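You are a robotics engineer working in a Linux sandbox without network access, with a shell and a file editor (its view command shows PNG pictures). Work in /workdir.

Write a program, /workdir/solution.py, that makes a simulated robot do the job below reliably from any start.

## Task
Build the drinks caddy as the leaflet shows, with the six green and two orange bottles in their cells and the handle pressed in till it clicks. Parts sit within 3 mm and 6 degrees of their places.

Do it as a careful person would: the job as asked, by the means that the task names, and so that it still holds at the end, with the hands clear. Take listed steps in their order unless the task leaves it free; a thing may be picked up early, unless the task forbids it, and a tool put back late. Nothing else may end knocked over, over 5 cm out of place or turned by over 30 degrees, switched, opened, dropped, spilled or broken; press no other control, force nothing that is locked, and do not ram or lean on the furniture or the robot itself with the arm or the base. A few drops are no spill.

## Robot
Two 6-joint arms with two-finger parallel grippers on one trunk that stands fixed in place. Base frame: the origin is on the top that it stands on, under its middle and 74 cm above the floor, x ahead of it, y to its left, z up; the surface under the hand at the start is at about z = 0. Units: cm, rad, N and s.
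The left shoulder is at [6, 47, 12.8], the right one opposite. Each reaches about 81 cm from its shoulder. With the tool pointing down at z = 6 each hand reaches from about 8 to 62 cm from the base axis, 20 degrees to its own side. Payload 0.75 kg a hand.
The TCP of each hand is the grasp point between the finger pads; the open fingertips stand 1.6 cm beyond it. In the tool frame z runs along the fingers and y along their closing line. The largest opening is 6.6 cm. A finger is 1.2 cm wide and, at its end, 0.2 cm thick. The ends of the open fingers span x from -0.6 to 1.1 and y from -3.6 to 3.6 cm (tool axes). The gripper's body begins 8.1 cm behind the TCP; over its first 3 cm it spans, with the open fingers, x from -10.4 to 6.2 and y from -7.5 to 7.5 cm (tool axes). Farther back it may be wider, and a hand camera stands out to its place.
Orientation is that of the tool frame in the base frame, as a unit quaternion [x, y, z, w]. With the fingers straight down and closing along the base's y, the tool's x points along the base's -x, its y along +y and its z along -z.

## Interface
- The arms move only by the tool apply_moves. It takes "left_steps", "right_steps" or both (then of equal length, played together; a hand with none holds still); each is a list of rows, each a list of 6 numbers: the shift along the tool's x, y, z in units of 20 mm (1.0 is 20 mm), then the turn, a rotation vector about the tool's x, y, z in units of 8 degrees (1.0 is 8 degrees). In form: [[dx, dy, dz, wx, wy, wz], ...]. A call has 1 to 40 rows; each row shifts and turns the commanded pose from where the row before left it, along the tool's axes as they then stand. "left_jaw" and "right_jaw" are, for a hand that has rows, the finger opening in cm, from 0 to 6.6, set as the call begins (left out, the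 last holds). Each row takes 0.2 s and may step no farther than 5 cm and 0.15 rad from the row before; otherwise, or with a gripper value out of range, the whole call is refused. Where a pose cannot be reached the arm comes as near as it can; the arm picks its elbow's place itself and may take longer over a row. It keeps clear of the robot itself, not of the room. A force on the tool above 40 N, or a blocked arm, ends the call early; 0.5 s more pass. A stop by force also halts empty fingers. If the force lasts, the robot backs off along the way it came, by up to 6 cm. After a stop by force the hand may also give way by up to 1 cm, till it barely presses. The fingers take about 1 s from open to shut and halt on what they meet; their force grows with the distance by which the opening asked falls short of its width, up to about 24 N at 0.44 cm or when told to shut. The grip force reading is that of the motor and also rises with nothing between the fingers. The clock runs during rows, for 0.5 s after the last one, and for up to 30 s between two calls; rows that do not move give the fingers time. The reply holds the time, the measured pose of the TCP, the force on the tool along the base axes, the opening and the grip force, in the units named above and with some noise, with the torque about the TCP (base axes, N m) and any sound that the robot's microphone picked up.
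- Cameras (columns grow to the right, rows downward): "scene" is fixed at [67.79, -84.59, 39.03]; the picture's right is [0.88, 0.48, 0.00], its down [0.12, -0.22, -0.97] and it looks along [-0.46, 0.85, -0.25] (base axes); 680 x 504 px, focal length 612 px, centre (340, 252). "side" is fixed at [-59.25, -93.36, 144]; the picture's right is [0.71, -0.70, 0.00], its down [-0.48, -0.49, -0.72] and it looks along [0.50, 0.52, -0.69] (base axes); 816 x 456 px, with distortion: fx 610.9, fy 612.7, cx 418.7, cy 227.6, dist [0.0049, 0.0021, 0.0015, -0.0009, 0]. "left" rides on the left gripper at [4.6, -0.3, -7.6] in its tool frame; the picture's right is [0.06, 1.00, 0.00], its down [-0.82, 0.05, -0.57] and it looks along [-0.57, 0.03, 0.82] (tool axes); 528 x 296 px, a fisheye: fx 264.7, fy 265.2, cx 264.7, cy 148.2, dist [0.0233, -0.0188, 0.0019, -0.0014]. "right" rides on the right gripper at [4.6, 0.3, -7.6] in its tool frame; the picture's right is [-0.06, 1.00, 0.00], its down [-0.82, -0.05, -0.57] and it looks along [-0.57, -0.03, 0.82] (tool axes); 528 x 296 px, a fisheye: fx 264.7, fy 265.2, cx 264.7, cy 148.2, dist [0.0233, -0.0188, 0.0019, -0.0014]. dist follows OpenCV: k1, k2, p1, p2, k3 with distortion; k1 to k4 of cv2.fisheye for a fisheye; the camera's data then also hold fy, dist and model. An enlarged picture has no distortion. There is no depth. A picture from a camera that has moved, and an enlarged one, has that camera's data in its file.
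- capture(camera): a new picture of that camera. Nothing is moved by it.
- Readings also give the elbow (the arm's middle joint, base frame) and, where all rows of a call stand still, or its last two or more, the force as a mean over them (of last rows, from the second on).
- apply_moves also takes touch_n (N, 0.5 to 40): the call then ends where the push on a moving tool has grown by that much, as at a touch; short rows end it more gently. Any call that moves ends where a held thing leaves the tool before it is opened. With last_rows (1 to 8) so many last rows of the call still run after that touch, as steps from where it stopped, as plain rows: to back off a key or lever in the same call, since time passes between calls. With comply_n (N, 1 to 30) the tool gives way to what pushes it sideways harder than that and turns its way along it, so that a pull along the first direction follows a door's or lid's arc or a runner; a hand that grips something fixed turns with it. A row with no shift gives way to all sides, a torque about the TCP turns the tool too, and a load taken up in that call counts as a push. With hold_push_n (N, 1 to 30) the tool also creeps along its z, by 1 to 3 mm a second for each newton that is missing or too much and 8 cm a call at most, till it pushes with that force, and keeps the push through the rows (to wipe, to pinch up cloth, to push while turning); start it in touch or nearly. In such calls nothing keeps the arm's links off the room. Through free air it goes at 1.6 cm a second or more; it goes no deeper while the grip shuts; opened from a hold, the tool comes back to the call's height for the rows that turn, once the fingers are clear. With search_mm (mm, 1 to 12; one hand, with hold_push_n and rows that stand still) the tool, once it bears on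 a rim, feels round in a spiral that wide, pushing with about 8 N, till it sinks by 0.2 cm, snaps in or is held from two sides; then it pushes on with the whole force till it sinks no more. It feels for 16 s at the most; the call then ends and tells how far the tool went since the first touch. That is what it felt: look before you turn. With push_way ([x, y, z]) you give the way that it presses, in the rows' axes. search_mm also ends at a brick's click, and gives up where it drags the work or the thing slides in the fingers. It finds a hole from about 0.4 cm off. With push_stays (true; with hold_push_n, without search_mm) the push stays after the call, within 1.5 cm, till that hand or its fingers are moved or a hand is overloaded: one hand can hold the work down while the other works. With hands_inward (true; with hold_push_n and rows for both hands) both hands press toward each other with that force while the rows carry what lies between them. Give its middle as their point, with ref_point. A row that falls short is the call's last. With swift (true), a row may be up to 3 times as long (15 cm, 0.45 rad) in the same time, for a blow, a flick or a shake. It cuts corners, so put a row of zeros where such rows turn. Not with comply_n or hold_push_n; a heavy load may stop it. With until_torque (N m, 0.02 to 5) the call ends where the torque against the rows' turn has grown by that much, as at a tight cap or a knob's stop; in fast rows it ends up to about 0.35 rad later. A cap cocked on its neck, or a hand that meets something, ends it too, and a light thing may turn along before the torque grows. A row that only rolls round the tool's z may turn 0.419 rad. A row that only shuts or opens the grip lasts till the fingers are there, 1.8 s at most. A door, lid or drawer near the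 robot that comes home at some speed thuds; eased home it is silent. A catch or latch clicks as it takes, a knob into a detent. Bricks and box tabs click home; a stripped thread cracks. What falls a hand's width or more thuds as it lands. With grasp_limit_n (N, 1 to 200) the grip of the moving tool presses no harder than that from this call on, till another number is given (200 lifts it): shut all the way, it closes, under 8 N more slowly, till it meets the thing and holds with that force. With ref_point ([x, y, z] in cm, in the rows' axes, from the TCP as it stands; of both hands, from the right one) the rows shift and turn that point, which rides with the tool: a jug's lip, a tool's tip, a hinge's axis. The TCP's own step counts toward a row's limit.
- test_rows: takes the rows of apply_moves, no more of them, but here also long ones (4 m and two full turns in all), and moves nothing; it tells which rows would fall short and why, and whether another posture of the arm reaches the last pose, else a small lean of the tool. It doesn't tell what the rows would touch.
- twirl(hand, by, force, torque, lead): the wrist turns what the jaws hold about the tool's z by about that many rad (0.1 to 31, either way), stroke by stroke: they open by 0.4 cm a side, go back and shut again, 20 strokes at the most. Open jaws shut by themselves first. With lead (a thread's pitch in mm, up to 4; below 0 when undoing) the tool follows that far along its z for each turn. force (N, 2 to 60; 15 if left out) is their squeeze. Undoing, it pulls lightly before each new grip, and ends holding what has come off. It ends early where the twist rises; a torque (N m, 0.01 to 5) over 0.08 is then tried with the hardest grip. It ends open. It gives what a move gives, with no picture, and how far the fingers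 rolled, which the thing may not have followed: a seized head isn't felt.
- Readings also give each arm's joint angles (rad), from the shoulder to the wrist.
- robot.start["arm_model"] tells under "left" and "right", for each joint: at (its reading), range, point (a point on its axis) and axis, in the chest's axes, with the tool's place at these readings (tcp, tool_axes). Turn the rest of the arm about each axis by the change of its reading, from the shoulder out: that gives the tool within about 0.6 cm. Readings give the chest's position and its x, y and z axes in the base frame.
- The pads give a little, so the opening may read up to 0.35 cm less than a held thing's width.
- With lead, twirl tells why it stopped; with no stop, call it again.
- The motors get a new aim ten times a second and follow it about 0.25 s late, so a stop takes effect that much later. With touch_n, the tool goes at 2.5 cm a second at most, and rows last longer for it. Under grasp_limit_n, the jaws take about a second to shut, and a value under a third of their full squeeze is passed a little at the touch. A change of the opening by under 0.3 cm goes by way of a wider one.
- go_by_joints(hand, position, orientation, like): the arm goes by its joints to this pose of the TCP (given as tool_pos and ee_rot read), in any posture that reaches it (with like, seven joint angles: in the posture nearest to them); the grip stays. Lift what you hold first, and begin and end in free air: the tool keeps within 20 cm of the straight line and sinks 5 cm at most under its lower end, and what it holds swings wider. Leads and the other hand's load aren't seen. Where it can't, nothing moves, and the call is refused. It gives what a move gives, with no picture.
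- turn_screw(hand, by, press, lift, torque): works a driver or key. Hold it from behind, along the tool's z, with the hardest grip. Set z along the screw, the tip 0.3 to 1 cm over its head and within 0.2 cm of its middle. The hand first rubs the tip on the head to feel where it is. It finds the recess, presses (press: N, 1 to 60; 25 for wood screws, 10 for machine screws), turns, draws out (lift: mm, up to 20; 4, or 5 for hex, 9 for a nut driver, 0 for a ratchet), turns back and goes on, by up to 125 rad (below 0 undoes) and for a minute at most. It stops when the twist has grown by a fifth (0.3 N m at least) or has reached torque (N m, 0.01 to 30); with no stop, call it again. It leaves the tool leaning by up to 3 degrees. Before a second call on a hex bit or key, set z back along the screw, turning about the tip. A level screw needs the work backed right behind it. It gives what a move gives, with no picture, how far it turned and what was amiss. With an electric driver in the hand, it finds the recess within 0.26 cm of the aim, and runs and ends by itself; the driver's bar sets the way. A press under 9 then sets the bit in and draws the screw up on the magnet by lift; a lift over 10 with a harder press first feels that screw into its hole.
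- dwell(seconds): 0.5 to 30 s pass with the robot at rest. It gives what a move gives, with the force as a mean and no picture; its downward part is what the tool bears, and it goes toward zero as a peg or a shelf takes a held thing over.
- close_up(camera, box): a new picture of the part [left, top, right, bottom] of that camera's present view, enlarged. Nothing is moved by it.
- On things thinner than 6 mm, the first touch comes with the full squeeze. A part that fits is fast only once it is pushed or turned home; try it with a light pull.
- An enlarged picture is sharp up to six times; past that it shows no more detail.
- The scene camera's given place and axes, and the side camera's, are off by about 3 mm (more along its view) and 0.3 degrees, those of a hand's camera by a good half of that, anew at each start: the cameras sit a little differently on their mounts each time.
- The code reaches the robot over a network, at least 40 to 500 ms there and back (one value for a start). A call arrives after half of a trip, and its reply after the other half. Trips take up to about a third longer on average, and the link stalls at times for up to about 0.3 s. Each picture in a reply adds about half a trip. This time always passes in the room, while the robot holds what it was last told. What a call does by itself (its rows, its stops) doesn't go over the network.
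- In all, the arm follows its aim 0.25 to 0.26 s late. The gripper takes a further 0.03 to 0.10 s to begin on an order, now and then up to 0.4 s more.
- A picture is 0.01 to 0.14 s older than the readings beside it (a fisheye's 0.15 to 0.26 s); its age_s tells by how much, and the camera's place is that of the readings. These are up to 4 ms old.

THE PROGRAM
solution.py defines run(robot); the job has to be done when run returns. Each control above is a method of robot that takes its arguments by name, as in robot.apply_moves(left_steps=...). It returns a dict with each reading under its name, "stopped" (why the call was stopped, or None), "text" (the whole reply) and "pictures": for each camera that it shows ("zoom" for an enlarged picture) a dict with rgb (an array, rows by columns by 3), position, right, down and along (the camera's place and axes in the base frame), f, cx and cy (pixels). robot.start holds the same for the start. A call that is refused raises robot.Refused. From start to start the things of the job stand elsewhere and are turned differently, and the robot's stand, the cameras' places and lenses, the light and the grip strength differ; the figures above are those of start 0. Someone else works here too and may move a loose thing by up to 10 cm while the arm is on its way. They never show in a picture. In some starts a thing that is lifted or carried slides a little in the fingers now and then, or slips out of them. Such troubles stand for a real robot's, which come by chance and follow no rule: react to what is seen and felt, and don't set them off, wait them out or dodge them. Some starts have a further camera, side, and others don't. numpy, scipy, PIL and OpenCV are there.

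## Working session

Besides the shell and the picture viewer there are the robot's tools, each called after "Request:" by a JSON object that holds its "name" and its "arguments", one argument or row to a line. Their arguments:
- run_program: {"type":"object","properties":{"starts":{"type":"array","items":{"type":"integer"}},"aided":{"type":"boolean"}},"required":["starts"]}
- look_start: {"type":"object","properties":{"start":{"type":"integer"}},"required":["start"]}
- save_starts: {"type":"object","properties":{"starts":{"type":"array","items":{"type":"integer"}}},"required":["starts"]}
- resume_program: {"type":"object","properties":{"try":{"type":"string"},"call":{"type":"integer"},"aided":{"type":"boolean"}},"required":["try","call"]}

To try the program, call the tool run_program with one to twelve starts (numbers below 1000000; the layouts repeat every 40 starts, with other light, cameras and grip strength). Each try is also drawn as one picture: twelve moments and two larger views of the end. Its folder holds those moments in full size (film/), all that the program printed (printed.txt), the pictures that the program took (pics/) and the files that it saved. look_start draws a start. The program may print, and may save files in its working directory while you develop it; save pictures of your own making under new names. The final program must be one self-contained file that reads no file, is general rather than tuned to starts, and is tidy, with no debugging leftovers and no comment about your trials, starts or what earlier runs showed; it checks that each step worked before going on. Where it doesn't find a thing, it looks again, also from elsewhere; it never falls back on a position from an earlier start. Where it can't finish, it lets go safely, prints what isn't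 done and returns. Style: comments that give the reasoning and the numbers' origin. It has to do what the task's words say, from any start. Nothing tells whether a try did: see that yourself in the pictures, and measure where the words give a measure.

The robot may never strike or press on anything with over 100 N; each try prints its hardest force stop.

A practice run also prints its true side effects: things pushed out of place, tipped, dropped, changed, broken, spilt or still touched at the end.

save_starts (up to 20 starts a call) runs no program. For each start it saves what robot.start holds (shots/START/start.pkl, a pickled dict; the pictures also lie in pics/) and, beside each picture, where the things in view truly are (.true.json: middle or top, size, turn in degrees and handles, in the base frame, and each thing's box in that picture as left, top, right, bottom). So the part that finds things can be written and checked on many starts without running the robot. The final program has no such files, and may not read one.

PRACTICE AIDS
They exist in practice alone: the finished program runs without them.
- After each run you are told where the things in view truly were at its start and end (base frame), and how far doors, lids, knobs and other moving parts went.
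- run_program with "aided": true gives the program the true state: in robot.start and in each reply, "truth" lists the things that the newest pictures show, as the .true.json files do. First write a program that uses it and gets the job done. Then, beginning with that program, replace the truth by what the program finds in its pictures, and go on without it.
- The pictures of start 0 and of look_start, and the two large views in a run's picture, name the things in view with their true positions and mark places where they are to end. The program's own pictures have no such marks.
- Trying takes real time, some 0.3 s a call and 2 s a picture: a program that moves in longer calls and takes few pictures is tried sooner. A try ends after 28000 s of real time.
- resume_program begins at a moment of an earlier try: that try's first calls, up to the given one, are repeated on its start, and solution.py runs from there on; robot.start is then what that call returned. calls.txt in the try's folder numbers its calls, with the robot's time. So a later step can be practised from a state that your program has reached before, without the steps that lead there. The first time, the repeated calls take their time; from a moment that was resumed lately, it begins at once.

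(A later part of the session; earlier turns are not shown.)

Request:
{"name": "run_program", "arguments": {
  "starts": [160,161,168,176,165,166,167,169,177,170,163,171],
  "aided": true
}}

```text
start 160: the program ran to its end; ended at 988 s after 494 calls; force stops 0; side effects: none; picture: runs/018_start160/film.png
truly, at the start (base frame, cm): drinks caddy middle [30.8, 13.7, 3.5], turned 104.0 degrees; long divider middle [51.1, 46.9, 4.3], turned -89.0 degrees; short divider middle [33.1, 46.4, 4.3], turned -89.0 degrees; short divider middle [39.1, 46.6, 4.3], turned -89.0 degrees; short divider middle [45.1, 46.7, 4.3], turned -89.0 degrees; lime soda bottle middle [37.6, -11.5, 7.6], turned -11.0 degrees; lime soda bottle middle [29.2, -8.4, 7.6], turned 173.0 degrees; lime soda bottle middle [11.7, -6.9, 7.6], turned 118.0 degrees; orange soda bottle middle [55.5, -18.8, 7.6], turned -140.0 degrees; lime soda bottle middle [15.2, -23.4, 7.6], turned 94.0 degrees; lime soda bottle middle [18.4, -35.0, 7.6], turned 159.0 degrees; lime soda bottle middle [36.4, -22.3, 7.6], turned -81.0 degrees; orange soda bottle middle [35.7, -35.9, 7.6], turned 58.0 degrees; caddy handle middle [52.8, 9.1, 11.2], turned -80.0 degrees; handle holder middle [52.8, 9.1, 2.0], turned -80.0 degrees; divider holder middle [42.1, 46.7, 1.3], turned -89.0 degrees
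truly, at the end (base frame, cm): drinks caddy middle [30.8, 13.7, 3.5], turned 104.0 degrees; long divider middle [30.8, 13.7, 4.6], turned -76.0 degrees; short divider middle [29.3, 19.9, 4.6], turned -166.0 degrees; short divider middle [30.8, 13.7, 4.6], turned -166.0 degrees; short divider middle [32.3, 7.6, 4.6], turned -166.0 degrees; lime soda bottle middle [33.1, 17.6, 8.7], turned -49.0 degrees; lime soda bottle middle [25.3, 22.1, 8.7], turned -166.0 degrees; lime soda bottle middle [31.6, 23.6, 8.7], turned 154.0 degrees; orange soda bottle middle [36.1, 5.3, 8.7], turned -118.0 degrees; lime soda bottle middle [28.4, 10.0, 8.7], turned 116.0 degrees; lime soda bottle middle [27.0, 16.1, 8.7], turned 136.0 degrees; lime soda bottle middle [34.7, 11.5, 8.7], turned -134.0 degrees; orange soda bottle middle [30.1, 3.8, 8.7], turned 110.0 degrees; caddy handle middle [30.8, 13.7, 13.4], turned -76.0 degrees; divider holder middle [42.1, 46.7, 1.3], turned -88.0 degrees
The caddy is built.

start 161: the program ran to its end; ended at 1209 s after 574 calls; force stops 0; side effects: none; picture: runs/018_start161/film.png
truly, at the start (base frame, cm): drinks caddy middle [28.2, 3.6, 3.5], turned -88.0 degrees; long divider middle [39.2, 34.0, 4.3], turned -97.0 degrees; short divider middle [21.4, 36.1, 4.3], turned -97.0 degrees; short divider middle [27.3, 35.4, 4.3], turned -97.0 degrees; short divider middle [33.3, 34.7, 4.3], turned -97.0 degrees; lime soda bottle middle [52.9, -23.2, 7.6], turned -171.0 degrees; lime soda bottle middle [5.0, -18.6, 7.6], turned -138.0 degrees; lime soda bottle middle [22.3, -39.7, 7.6], turned 178.0 degrees; orange soda bottle middle [42.8, -22.8, 7.6], turned 121.0 degrees; lime soda bottle middle [17.0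, -16.5, 7.6], turned -101.0 degrees; lime soda bottle middle [37.1, -31.4, 7.6], turned -14.0 degrees; lime soda bottle middle [8.2, -31.7, 7.6], turned -168.0 degrees; orange soda bottle middle [28.5, -17.1, 7.6], turned 114.0 degrees; caddy handle middle [43.9, -0.3, 11.2], turned -96.0 degrees; handle holder middle [43.9, -0.3, 2.0], turned -96.0 degrees; divider holder middle [30.3, 35.0, 1.3], turned -97.0 degrees
truly, at the end (base frame, cm): drinks caddy middle [28.1, 3.8, 3.5], turned -88.0 degrees; long divider middle [28.1, 3.8, 4.6], turned -88.0 degrees; short divider middle [27.9, 10.2, 4.6], turned 2.0 degrees; short divider middle [28.1, 3.8, 4.6], turned -179.0 degrees; short divider middle [28.4, -2.6, 4.6], turned -178.0 degrees; lime soda bottle middle [24.6, 13.4, 8.7], turned -148.0 degrees; lime soda bottle middle [24.8, 6.9, 8.7], turned -174.0 degrees; lime soda bottle middle [25.1, 0.7, 8.7], turned -99.0 degrees; orange soda bottle middle [25.3, -5.8, 8.7], turned 108.0 degrees; lime soda bottle middle [31.0, 13.4, 8.7], turned -137.0 degrees; lime soda bottle middle [31.6, 0.7, 8.7], turned 25.0 degrees; lime soda bottle middle [31.2, 7.0, 8.7], turned -144.0 degrees; orange soda bottle middle [31.6, -5.6, 8.7], turned 123.0 degrees; caddy handle middle [28.1, 3.8, 13.4], turned -88.0 degrees; divider holder middle [30.3, 35.1, 1.3], turned -97.0 degrees
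Setback: the orange bottle isn't where it was
Setback: the orange bottle has slipped out of the fingers
Setback: the right arm stopped: out of reach
The caddy is built.

start 168: the program ran to its end; ended at 2129 s after 909 calls; force stops 0; side effects: none; picture: runs/018_start168/film.png
truly, at the start (base frame, cm): drinks caddy middle [31.8, 18.2, 3.5], turned 92.0 degrees; long divider middle [49.6, 45.7, 4.3], turned -83.0 degrees; short divider middle [31.7, 43.6, 4.3], turned -83.0 degrees; short divider middle [37.7, 44.3, 4.3], turned -83.0 degrees; short divider middle [43.6, 45.0, 4.3], turned -83.0 degrees; lime soda bottle middle [39.3, -2.9, 7.6], turned 11.0 degrees; lime soda bottle middle [18.9, -28.9, 7.6], turned 80.0 degrees; lime soda bottle middle [34.7, -29.5, 7.6], turned 179.0 degrees; orange soda bottle middle [14.9, -15.0, 7.6], turned 164.0 degrees; lime soda bottle middle [41.0, -16.1, 7.6], turned -75.0 degrees; lime soda bottle middle [47.4, -29.8, 7.6], turned 145.0 degrees; lime soda bottle middle [30.2, -8.7, 7.6], turned 175.0 degrees; orange soda bottle middle [17.4, 8.2, 7.6], turned 17.0 degrees; caddy handle middle [50.7, 5.5, 11.2], turned -89.0 degrees; handle holder middle [50.7, 5.5, 2.0], turned -89.0 degrees; divider holder middle [40.7, 44.7, 1.3], turned -83.0 degrees
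truly, at the end (base frame, cm): drinks caddy middle [31.8, 18.2, 3.5], turned 92.0 degrees; long divider middle [31.8, 18.1, 4.6], turned -88.0 degrees; short divider middle [31.5, 24.6, 4.6], turned 2.0 degrees; short divider middle [32.0, 11.7, 4.6], turned 2.0 degrees; short divider middle [31.8, 18.1, 4.6], turned 2.0 degrees; lime soda bottle middle [34.8, 21.3, 8.7], turned 21.0 degrees; lime soda bottle middle [28.9, 15.0, 8.7], turned 119.0 degrees; lime soda bottle middle [35.2, 15.1, 8.7], turned -82.0 degrees; orange soda bottle middle [28.9, 8.5, 8.7], turned 173.0 degrees; lime soda bottle middle [34.5, 27.7, 8.7], turned -153.0 degrees; lime soda bottle middle [28.2, 27.7, 8.7], turned -130.0 degrees; lime soda bottle middle [28.6, 21.2, 8.7], turned -160.0 degrees; orange soda bottle middle [35.4, 8.8, 8.7], turned 12.0 degrees; caddy handle middle [42.5, 50.9, 1.6], turned -9.0 degrees; divider holder middle [40.5, 44.6, 1.3], turned -83.0 degrees
Setback: dropped on purpose
Setback: dropped on purpose
Setback: dropped on purpose
Setback: the handle can't be found
Setback: the handle can't be found
Setback: the handle can't be found
Setback: the handle can't be found
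Setback: the handle can't be found
Setback: the handle can't be found
Not in place: handle

start 176: the program ran to its end; ended at 1359 s after 549 calls; force stops 0; side effects: none; picture: runs/018_start176/film.png
truly, at the start (base frame, cm): drinks caddy middle [32.5, 18.9, 3.5], turned -99.0 degrees; long divider middle [46.6, 47.0, 4.3], turned -96.0 degrees; short divider middle [28.7, 48.8, 4.3], turned -96.0 degrees; short divider middle [34.7, 48.2, 4.3], turned -96.0 degrees; short divider middle [40.6, 47.6, 4.3], turned -96.0 degrees; lime soda bottle middle [63.3, 2.1, 7.6], turned 148.0 degrees; lime soda bottle middle [14.5, 6.3, 7.6], turned -81.0 degrees; lime soda bottle middle [41.5, -25.5, 7.6], turned -178.0 degrees; orange soda bottle middle [34.8, -16.7, 7.6], turned 140.0 degrees; lime soda bottle middle [7.4, -24.9, 7.6], turned -144.0 degrees; lime soda bottle middle [28.3, -28.4, 7.6], turned 175.0 degrees; lime soda bottle middle [53.6, -24.0, 7.6], turned -6.0 degrees; orange soda bottle middle [17.8, -5.3, 7.6], turned 136.0 degrees; caddy handle middle [50.4, 14.4, 11.2], turned -84.0 degrees; divider holder middle [37.6, 47.9, 1.3], turned -96.0 degrees; handle holder middle [50.4, 14.4, 2.0], turned -84.0 degrees
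truly, at the end (base frame, cm): drinks caddy middle [32.5, 18.9, 3.5], turned -99.0 degrees; long divider middle [32.5, 18.9, 4.6], turned 81.0 degrees; short divider middle [31.4, 12.6, 4.6], turned 171.0 degrees; short divider middle [33.5, 25.2, 4.6], turned 171.0 degrees; short divider middle [32.5, 18.9, 4.6], turned 171.0 degrees; lime soda bottle middle [30.1, 22.5, 8.7], turned 161.0 degrees; lime soda bottle middle [36.3, 21.3, 8.7], turned -38.0 degrees; lime soda bottle middle [37.3, 27.8, 8.7], turned -75.0 degrees; orange soda bottle middle [27.8, 10.1, 8.7], turned -176.0 degrees; lime soda bottle middle [31.0, 28.8, 8.7], turned -116.0 degrees; lime soda bottle middle [35.2, 15.3, 8.7], turned -142.0 degrees; lime soda bottle middle [28.7, 16.4, 8.7], turned 8.0 degrees; orange soda bottle middle [34.3, 8.7, 8.7], turned -121.0 degrees; caddy handle middle [32.5, 18.9, 13.4], turned -99.0 degrees; divider holder middle [37.6, 47.9, 1.3], turned -96.0 degrees
The caddy is built.

start 165: the program ran to its end; ended at 1037 s after 495 calls; force stops 0; side effects: none; picture: runs/018_start165/film.png
truly, at the start (base frame, cm): drinks caddy middle [36.5, 2.8, 3.5], turned -87.0 degrees; long divider middle [39.7, 33.1, 4.3], turned -108.0 degrees; short divider middle [22.6, 38.5, 4.3], turned -108.0 degrees; short divider middle [28.3, 36.7, 4.3], turned -108.0 degrees; short divider middle [34.0, 34.9, 4.3], turned -108.0 degrees; lime soda bottle middle [40.8, -27.8, 7.6], turned -64.0 degrees; lime soda bottle middle [29.0, -20.4, 7.6], turned -99.0 degrees; lime soda bottle middle [42.9, -19.7, 7.6], turned 93.0 degrees; orange soda bottle middle [22.8, 2.7, 7.6], turned -37.0 degrees; lime soda bottle middle [43.0, -37.5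, 7.6], turned -18.0 degrees; lime soda bottle middle [12.8, -10.2, 7.6], turned -128.0 degrees; lime soda bottle middle [56.5, -42.4, 7.6], turned 99.0 degrees; orange soda bottle middle [29.3, -32.3, 7.6], turned 79.0 degrees; caddy handle middle [51.7, -2.6, 11.2], turned -87.0 degrees; handle holder middle [51.7, -2.6, 2.0], turned -87.0 degrees; divider holder middle [31.2, 35.8, 1.3], turned -108.0 degrees
truly, at the end (base frame, cm): drinks caddy middle [36.3, 3.1, 3.5], turned -87.0 degrees; long divider middle [36.3, 3.1, 4.6], turned 93.0 degrees; short divider middle [36.3, 3.2, 4.6], turned 3.0 degrees; short divider middle [36.6, -3.3, 4.6], turned -177.0 degrees; short divider middle [36.0, 9.5, 4.6], turned -178.0 degrees; lime soda bottle middle [39.9, 0.0, 8.7], turned -39.0 degrees; lime soda bottle middle [33.1, 6.3, 8.7], turned -89.0 degrees; lime soda bottle middle [33.4, -0.1, 8.7], turned 118.0 degrees; orange soda bottle middle [33.5, -6.7, 8.7], turned -42.0 degrees; lime soda bottle middle [32.8, 12.7, 8.7], turned -38.0 degrees; lime soda bottle middle [39.1, 12.8, 8.7], turned -72.0 degrees; lime soda bottle middle [39.4, 6.4, 8.7], turned 140.0 degrees; orange soda bottle middle [40.1, -6.4, 8.7], turned 90.0 degrees; caddy handle middle [36.3, 3.1, 13.4], turned -88.0 degrees; divider holder middle [31.1, 35.8, 1.3], turned -108.0 degrees
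The caddy is built.

start 166: the program ran to its end; ended at 1324 s after 647 calls; force stops 0; side effects: none; picture: runs/018_start166/film.png
truly, at the start (base frame, cm): drinks caddy middle [37.9, 14.9, 3.5], turned -92.0 degrees; long divider middle [37.1, 51.5, 4.3], turned -63.0 degrees; short divider middle [21.1, 43.4, 4.3], turned -63.0 degrees; short divider middle [26.4, 46.1, 4.3], turned -63.0 degrees; short divider middle [31.8, 48.8, 4.3], turned -63.0 degrees; lime soda bottle middle [57.2, -10.2, 7.6], turned 129.0 degrees; lime soda bottle middle [12.7, -29.1, 7.6], turned 8.0 degrees; lime soda bottle middle [28.9, -10.0, 7.6], turned 56.0 degrees; orange soda bottle middle [33.4, -21.2, 7.6], turned -18.0 degrees; lime soda bottle middle [22.3, 22.0, 7.6], turned 161.0 degrees; lime soda bottle middle [37.9, -7.8, 7.6], turned -30.0 degrees; lime soda bottle middle [65.5, 11.1, 7.6], turned 5.0 degrees; orange soda bottle middle [15.3, -20.6, 7.6], turned 49.0 degrees; caddy handle middle [51.5, 12.0, 11.2], turned -90.0 degrees; divider holder middle [29.1, 47.4, 1.3], turned -63.0 degrees; handle holder middle [51.5, 12.0, 2.0], turned -90.0 degrees
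truly, at the end (base frame, cm): drinks caddy middle [37.8, 15.0, 3.5], turned -92.0 degrees; long divider middle [37.8, 15.0, 4.6], turned -92.0 degrees; short divider middle [37.5, 8.6, 4.6], turned 178.0 degrees; short divider middle [37.8, 15.0, 4.6], turned -2.0 degrees; short divider middle [38.1, 21.4, 4.6], turned -2.0 degrees; lime soda bottle middle [41.1, 18.1, 8.7], turned 76.0 degrees; lime soda bottle middle [34.6, 12.0, 8.7], turned -47.0 degrees; lime soda bottle middle [34.8, 18.2, 8.7], turned 62.0 degrees; orange soda bottle middle [34.3, 5.7, 8.7], turned 2.0 degrees; lime soda bottle middle [34.9, 24.7, 8.7], turned 180.0 degrees; lime soda bottle middle [41.3, 24.3, 8.7], turned 7.0 degrees; lime soda bottle middle [41.0, 11.8, 8.7], turned -95.0 degrees; orange soda bottle middle [40.6, 5.1, 8.7], turned 15.0 degrees; caddy handle middle [37.8, 15.0, 13.4], turned -92.0 degrees; divider holder middle [29.1, 47.4, 1.3], turned -63.0 degrees
Setback: dropped on purpose
Setback: there is no free way for the right arm
Setback: dropped on purpose
The caddy is built.

start 167: the program ran to its end; ended at 1381 s after 542 calls; force stops 0; side effects: none; picture: runs/018_start167/film.png
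truly, at the start (base frame, cm): drinks caddy middle [32.2, 11.7, 3.5], turned -91.0 degrees; long divider middle [40.0, 45.7, 4.3], turned -74.0 degrees; short divider middle [22.7, 40.6, 4.3], turned -74.0 degrees; short divider middle [28.5, 42.3, 4.3], turned -74.0 degrees; short divider middle [34.3, 44.0, 4.3], turned -74.0 degrees; lime soda bottle middle [53.0, -24.6, 7.6], turned -56.0 degrees; lime soda bottle middle [15.8, -16.4, 7.6], turned -137.0 degrees; lime soda bottle middle [42.1, -20.9, 7.6], turned -50.0 degrees; orange soda bottle middle [15.0, -6.5, 7.6], turned 13.0 degrees; lime soda bottle middle [25.2, -15.5, 7.6], turned 41.0 degrees; lime soda bottle middle [14.0, 7.1, 7.6], turned 131.0 degrees; lime soda bottle middle [46.6, -34.3, 7.6], turned -85.0 degrees; orange soda bottle middle [25.8, -42.5, 7.6], turned 72.0 degrees; caddy handle middle [49.6, 5.6, 11.2], turned -97.0 degrees; handle holder middle [49.6, 5.6, 2.0], turned -97.0 degrees; divider holder middle [31.4, 43.2, 1.3], turned -74.0 degrees
truly, at the end (base frame, cm): drinks caddy middle [32.2, 11.7, 3.5], turned -91.0 degrees; long divider middle [32.2, 11.7, 4.6], turned -91.0 degrees; short divider middle [28.6, 45.1, 2.7], turned -127.0 degrees; short divider middle [32.2, 11.7, 4.6], turned -1.0 degrees; short divider middle [32.1, 5.3, 4.6], turned -1.0 degrees; lime soda bottle middle [53.0, -24.6, 7.6], turned -56.0 degrees; lime soda bottle middle [15.8, -16.4, 7.6], turned -137.0 degrees; lime soda bottle middle [42.1, -20.9, 7.6], turned -50.0 degrees; orange soda bottle middle [15.0, -6.5, 7.6], turned 13.0 degrees; lime soda bottle middle [25.2, -15.5, 7.6], turned 41.0 degrees; lime soda bottle middle [14.0, 7.1, 7.6], turned 131.0 degrees; lime soda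 bottle middle [46.6, -34.3, 7.6], turned -85.0 degrees; orange soda bottle middle [25.8, -42.5, 7.6], turned 72.0 degrees; caddy handle middle [49.6, 5.6, 11.2], turned -97.0 degrees; divider holder middle [31.5, 43.2, 1.3], turned -74.0 degrees
Setback: the left arm stopped: stopped in row 9 (left hand): the held thing left the tool; the commanded pose is now the measured one
Setback: the short divider can't be found
Setback: the short divider can't be found
Setback: the short divider can't be found
Setback: the short divider can't be found
Setback: the short divider can't be found
Setback: the short divider can't be found
Not in place: handle, short divider, green bottle, green bottle, green bottle, green bottle, green bottle, green bottle, orange bottle, orange bottle

start 169: the program ran to its end; ended at 1091 s after 485 calls; force stops 0; side effects: none; picture: runs/018_start169/film.png
truly, at the start (base frame, cm): drinks caddy middle [21.8, 8.7, 3.5], turned 92.0 degrees; long divider middle [39.7, 36.9, 4.3], turned -81.0 degrees; short divider middle [21.9, 34.2, 4.3], turned -81.0 degrees; short divider middle [27.8, 35.1, 4.3], turned -81.0 degrees; short divider middle [33.7, 36.0, 4.3], turned -81.0 degrees; lime soda bottle middle [21.6, -17.5, 7.6], turned 32.0 degrees; lime soda bottle middle [47.9, -32.4, 7.6], turned 177.0 degrees; lime soda bottle middle [16.1, -30.7, 7.6], turned -158.0 degrees; orange soda bottle middle [60.5, -9.5, 7.6], turned -173.0 degrees; lime soda bottle middle [12.6, -13.2, 7.6], turned -102.0 degrees; lime soda bottle middle [31.9, -17.2, 7.6], turned 35.0 degrees; lime soda bottle middle [18.3, -59.7, 7.6], turned 176.0 degrees; orange soda bottle middle [32.5, -34.3, 7.6], turned 138.0 degrees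; caddy handle middle [44.6, -1.1, 11.2], turned -92.0 degrees; handle holder middle [44.6, -1.1, 2.0], turned -92.0 degrees; divider holder middle [30.8, 35.6, 1.3], turned -81.0 degrees
truly, at the end (base frame, cm): drinks caddy middle [21.8, 8.7, 3.5], turned 92.0 degrees; long divider middle [21.8, 8.7, 4.6], turned -88.0 degrees; short divider middle [22.0, 2.3, 4.6], turned -178.0 degrees; short divider middle [21.6, 15.1, 4.6], turned 2.0 degrees; short divider middle [21.8, 8.7, 4.6], turned 2.0 degrees; lime soda bottle middle [18.3, 18.1, 8.7], turned 116.0 degrees; lime soda bottle middle [25.0, 5.6, 8.7], turned -130.0 degrees; lime soda bottle middle [18.5, 11.8, 8.7], turned -118.0 degrees; orange soda bottle middle [25.2, -0.8, 8.7], turned -164.0 degrees; lime soda bottle middle [24.6, 18.4, 8.7], turned -123.0 degrees; lime soda bottle middle [18.6, 5.5, 8.7], turned 44.0 degrees; lime soda bottle middle [24.8, 12.1, 8.7], turned -100.0 degrees; orange soda bottle middle [18.9, -0.9, 8.7], turned 177.0 degrees; caddy handle middle [21.8, 8.7, 13.4], turned -88.0 degrees
The caddy is built.

start 177: the program ran to its end; ended at 1086 s after 498 calls; force stops 0; side effects: none; picture: runs/018_start177/film.png
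truly, at the start (base frame, cm): drinks caddy middle [24.0, 6.2, 3.5], turned -173.0 degrees; long divider middle [48.1, 30.8, 4.3], turned -89.0 degrees; short divider middle [30.1, 30.6, 4.3], turned -89.0 degrees; short divider middle [36.1, 30.6, 4.3], turned -89.0 degrees; short divider middle [42.1, 30.7, 4.3], turned -89.0 degrees; lime soda bottle middle [29.7, -54.5, 7.6], turned 90.0 degrees; lime soda bottle middle [19.5, -23.9, 7.6], turned -94.0 degrees; lime soda bottle middle [5.5, -28.3, 7.6], turned 68.0 degrees; orange soda bottle middle [59.2, -14.8, 7.6], turned -102.0 degrees; lime soda bottle middle [24.5, -12.3, 7.6], turned -102.0 degrees; lime soda bottle middle [12.2, -10.2, 7.6], turned 3.0 degrees; lime soda bottle middle [41.0, -32.7, 7.6], turned -17.0 degrees; orange soda bottle middle [30.1, -34.2, 7.6], turned 152.0 degrees; caddy handle middle [47.5, -2.6, 11.2], turned -98.0 degrees; handle holder middle [47.5, -2.6, 2.0], turned -98.0 degrees; divider holder middle [39.1, 30.7, 1.3], turned -89.0 degrees
truly, at the end (base frame, cm): drinks caddy middle [23.9, 6.3, 3.5], turned -173.0 degrees; long divider middle [24.0, 6.3, 4.6], turned 7.0 degrees; short divider middle [17.6, 5.5, 4.6], turned -83.0 degrees; short divider middle [24.0, 6.3, 4.6], turned -83.0 degrees; short divider middle [30.2, 7.1, 4.6], turned -83.0 degrees; lime soda bottle middle [27.4, 3.6, 8.7], turned 180.0 degrees; lime soda bottle middle [26.7, 9.8, 8.7], turned -80.0 degrees; lime soda bottle middle [21.2, 2.8, 8.7], turned 68.0 degrees; orange soda bottle middle [14.8, 2.1, 8.7], turned -72.0 degrees; lime soda bottle middle [20.3, 9.2, 8.7], turned -102.0 degrees; lime soda bottle middle [33.2, 10.6, 8.7], turned 62.0 degrees; lime soda bottle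 middle [33.9, 4.3, 8.7], turned 28.0 degrees; orange soda bottle middle [13.9, 8.4, 8.7], turned -163.0 degrees; caddy handle middle [23.9, 6.3, 13.4], turned 7.0 degrees; divider holder middle [39.2, 30.7, 1.3], turned -89.0 degrees
The caddy is built.

start 170: the program ran to its end; ended at 995 s after 488 calls; force stops 0; side effects: none; picture: runs/018_start170/film.png
truly, at the start (base frame, cm): drinks caddy middle [23.7, 7.1, 3.5], turned -16.0 degrees; long divider middle [53.6, 36.3, 4.3], turned -88.0 degrees; short divider middle [35.6, 35.7, 4.3], turned -88.0 degrees; short divider middle [41.6, 35.9, 4.3], turned -88.0 degrees; short divider middle [47.6, 36.1, 4.3], turned -88.0 degrees; lime soda bottle middle [55.1, -40.3, 7.6], turned -166.0 degrees; lime soda bottle middle [38.9, -12.6, 7.6], turned -94.0 degrees; lime soda bottle middle [62.9, -20.7, 7.6], turned 80.0 degrees; orange soda bottle middle [33.6, -28.1, 7.6], turned 73.0 degrees; lime soda bottle middle [41.2, -46.8, 7.6], turned -93.0 degrees; lime soda bottle middle [26.3, -12.7, 7.6], turned 47.0 degrees; lime soda bottle middle [54.4, -21.7, 7.6], turned -7.0 degrees; orange soda bottle middle [27.3, -39.8, 7.6], turned 13.0 degrees; caddy handle middle [51.1, 3.4, 11.2], turned -87.0 degrees; handle holder middle [51.1, 3.4, 2.0], turned -87.0 degrees; divider holder middle [44.6, 36.0, 1.3], turned -88.0 degrees
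truly, at the end (base frame, cm): drinks caddy middle [23.7, 7.2, 3.5], turned -16.0 degrees; long divider middle [23.7, 7.2, 4.6], turned 164.0 degrees; short divider middle [17.6, 8.9, 4.6], turned -106.0 degrees; short divider middle [23.7, 7.2, 4.6], turned -106.0 degrees; short divider middle [29.9, 5.4, 4.6], turned -106.0 degrees; lime soda bottle middle [19.7, 5.2, 8.7], turned -158.0 degrees; lime soda bottle middle [13.7, 6.9, 8.7], turned -57.0 degrees; lime soda bottle middle [15.4, 12.8, 8.7], turned 116.0 degrees; orange soda bottle middle [32.1, 1.6, 8.7], turned 124.0 degrees; lime soda bottle middle [25.9, 3.4, 8.7], turned -26.0 degrees; lime soda bottle middle [21.4, 11.0, 8.7], turned 69.0 degrees; lime soda bottle middle [27.6, 9.6, 8.7], turned 14.0 degrees; orange soda bottle middle [33.9, 7.6, 8.7], turned 124.0 degrees; caddy handle middle [23.7, 7.2, 13.4], turned -16.0 degrees; divider holder middle [44.4, 36.0, 1.3], turned -89.0 degrees
The caddy is built.

start 163: the program ran to its end; ended at 1238 s after 532 calls; force stops 0; side effects: none; picture: runs/018_start163/film.png
truly, at the start (base frame, cm): drinks caddy middle [23.7, 12.2, 3.5], turned -4.0 degrees; long divider middle [47.7, 37.6, 4.3], turned -86.0 degrees; short divider middle [29.7, 36.4, 4.3], turned -86.0 degrees; short divider middle [35.7, 36.8, 4.3], turned -86.0 degrees; short divider middle [41.7, 37.2, 4.3], turned -86.0 degrees; lime soda bottle middle [50.3, -33.3, 7.6], turned 21.0 degrees; lime soda bottle middle [63.6, -5.7, 7.6], turned -35.0 degrees; lime soda bottle middle [15.0, -30.1, 7.6], turned -9.0 degrees; orange soda bottle middle [35.8, -6.7, 7.6], turned -64.0 degrees; lime soda bottle middle [43.4, -46.0, 7.6], turned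 19.0 degrees; lime soda bottle middle [14.3, -1.9, 7.6], turned -97.0 degrees; lime soda bottle middle [20.7, -10.2, 7.6], turned 12.0 degrees; orange soda bottle middle [36.4, -23.0, 7.6], turned -166.0 degrees; caddy handle middle [50.4, 0.6, 11.2], turned -95.0 degrees; handle holder middle [50.4, 0.6, 2.0], turned -95.0 degrees; divider holder middle [38.7, 37.0, 1.3], turned -86.0 degrees
truly, at the end (base frame, cm): drinks caddy middle [23.7, 12.3, 3.5], turned -4.0 degrees; long divider middle [23.7, 12.3, 4.6], turned -4.0 degrees; short divider middle [23.7, 12.3, 4.6], turned -94.0 degrees; short divider middle [17.3, 12.7, 4.6], turned -94.0 degrees; short divider middle [30.1, 11.8, 4.6], turned -94.0 degrees; lime soda bottle middle [14.0, 10.0, 8.7], turned 54.0 degrees; lime soda bottle middle [20.8, 15.6, 8.7], turned -152.0 degrees; lime soda bottle middle [26.7, 9.1, 8.7], turned -36.0 degrees; orange soda bottle middle [33.6, 14.7, 8.7], turned -121.0 degrees; lime soda bottle middle [20.3, 9.5, 8.7], turned 67.0 degrees; lime soda bottle middle [14.4, 16.0, 8.7], turned -153.0 degrees; lime soda bottle middle [27.1, 15.1, 8.7], turned 29.0 degrees; orange soda bottle middle [33.1, 8.5, 8.7], turned -133.0 degrees; caddy handle middle [23.7, 12.3, 13.4], turned -4.0 degrees
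The caddy is built.

start 171: the program ran to its end; ended at 1039 s after 508 calls; force stops 0; side effects: none; picture: runs/018_start171/film.png
truly, at the start (base frame, cm): drinks caddy middle [27.0, 15.0, 3.5], turned -10.0 degrees; long divider middle [46.6, 36.0, 4.3], turned -95.0 degrees; short divider middle [28.7, 37.6, 4.3], turned -95.0 degrees; short divider middle [34.7, 37.1, 4.3], turned -95.0 degrees; short divider middle [40.6, 36.5, 4.3], turned -95.0 degrees; lime soda bottle middle [31.6, -26.1, 7.6], turned 84.0 degrees; lime soda bottle middle [36.7, -12.0, 7.6], turned 62.0 degrees; lime soda bottle middle [52.9, -37.1, 7.6], turned -58.0 degrees; orange soda bottle middle [12.8, -27.7, 7.6], turned 169.0 degrees; lime soda bottle middle [13.3, -2.1, 7.6], turned 162.0 degrees; lime soda bottle middle [36.3, -1.1, 7.6], turned 78.0 degrees; lime soda bottle middle [65.2, 7.3, 7.6], turned -88.0 degrees; orange soda bottle middle [29.1, -53.2, 7.6], turned -22.0 degrees; caddy handle middle [52.9, -4.7, 11.2], turned -81.0 degrees; handle holder middle [52.9, -4.7, 2.0], turned -81.0 degrees; divider holder middle [37.7, 36.8, 1.3], turned -95.0 degrees
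truly, at the end (base frame, cm): drinks caddy middle [27.0, 15.1, 3.5], turned -10.0 degrees; long divider middle [27.0, 15.1, 4.6], turned -10.0 degrees; short divider middle [27.1, 15.1, 4.6], turned -100.0 degrees; short divider middle [33.3, 13.9, 4.6], turned -100.0 degrees; short divider middle [20.7, 16.2, 4.6], turned -100.0 degrees; lime soda bottle middle [23.4, 12.7, 8.7], turned 66.0 degrees; lime soda bottle middle [17.1, 13.8, 8.7], turned 104.0 degrees; lime soda bottle middle [29.5, 11.4, 8.7], turned -31.0 degrees; orange soda bottle middle [36.1, 10.5, 8.7], turned 107.0 degrees; lime soda bottle middle [30.7, 17.6, 8.7], turned -171.0 degrees; lime soda bottle middle [24.5, 18.7, 8.7], turned 91.0 degrees; lime soda bottle middle [18.1, 19.7, 8.7], turned -136.0 degrees; orange soda bottle middle [37.0, 16.6, 8.7], turned 126.0 degrees; caddy handle middle [27.0, 15.1, 13.4], turned -10.0 degrees; divider holder middle [37.6, 36.8, 1.3], turned -95.0 degrees
The caddy is built.
```

```bash
cd /workdir && ls && ls src dev && wc -l src/* && ls -d runs/* 2>/dev/null | tail -15
```

```text
dev
pics
runs
shots
solution.py
src
start0
view
dev:
base0.py
bfit.py
bottleprof.py
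build.py
bundle.py
bview.py
cal1.py
cal2.py
cal3.py
cal4.py
cal_006_start0.pkl
cal_006_start10.pkl
cal_006_start9.pkl
colstat.py
common.py
det.py
dims.py
dims2.py
ed.py
events.py
fr.py
ground.py
holds.py
jfit.py
jl.py
jreg.py
jump.py
lay.py
log.py
mkinject.py
mont.py
moved.py
mstat.py
ov.py
pics.py
plan_view.py
plansim.py
ps.sh
reach.py
refind.py
replay.py
rp.sh
slips.py
states.py
surv.py
t1.py
t2.py
t3.py
t4.py
t5.py
x_probe.py
x_survey.py

src:
a_geom.py
b_shapes.py
c_view.py
d_arm.py
e_estimate.py
f_motion.py
g_world.py
h_search.py
i_plan.py
j_build.py
    93 src/a_geom.py
   240 src/b_shapes.py
   243 src/c_view.py
    85 src/d_arm.py
   117 src/e_estimate.py
   189 src/f_motion.py
   230 src/g_world.py
   179 src/h_search.py
   292 src/i_plan.py
   430 src/j_build.py
  2098 total
runs/017_start144
runs/017_start145
runs/017_start146
runs/018_start160
runs/018_start161
runs/018_start163
runs/018_start165
runs/018_start166
runs/018_start167
runs/018_start168
runs/018_start169
runs/018_start170
runs/018_start171
runs/018_start176
runs/018_start177
```

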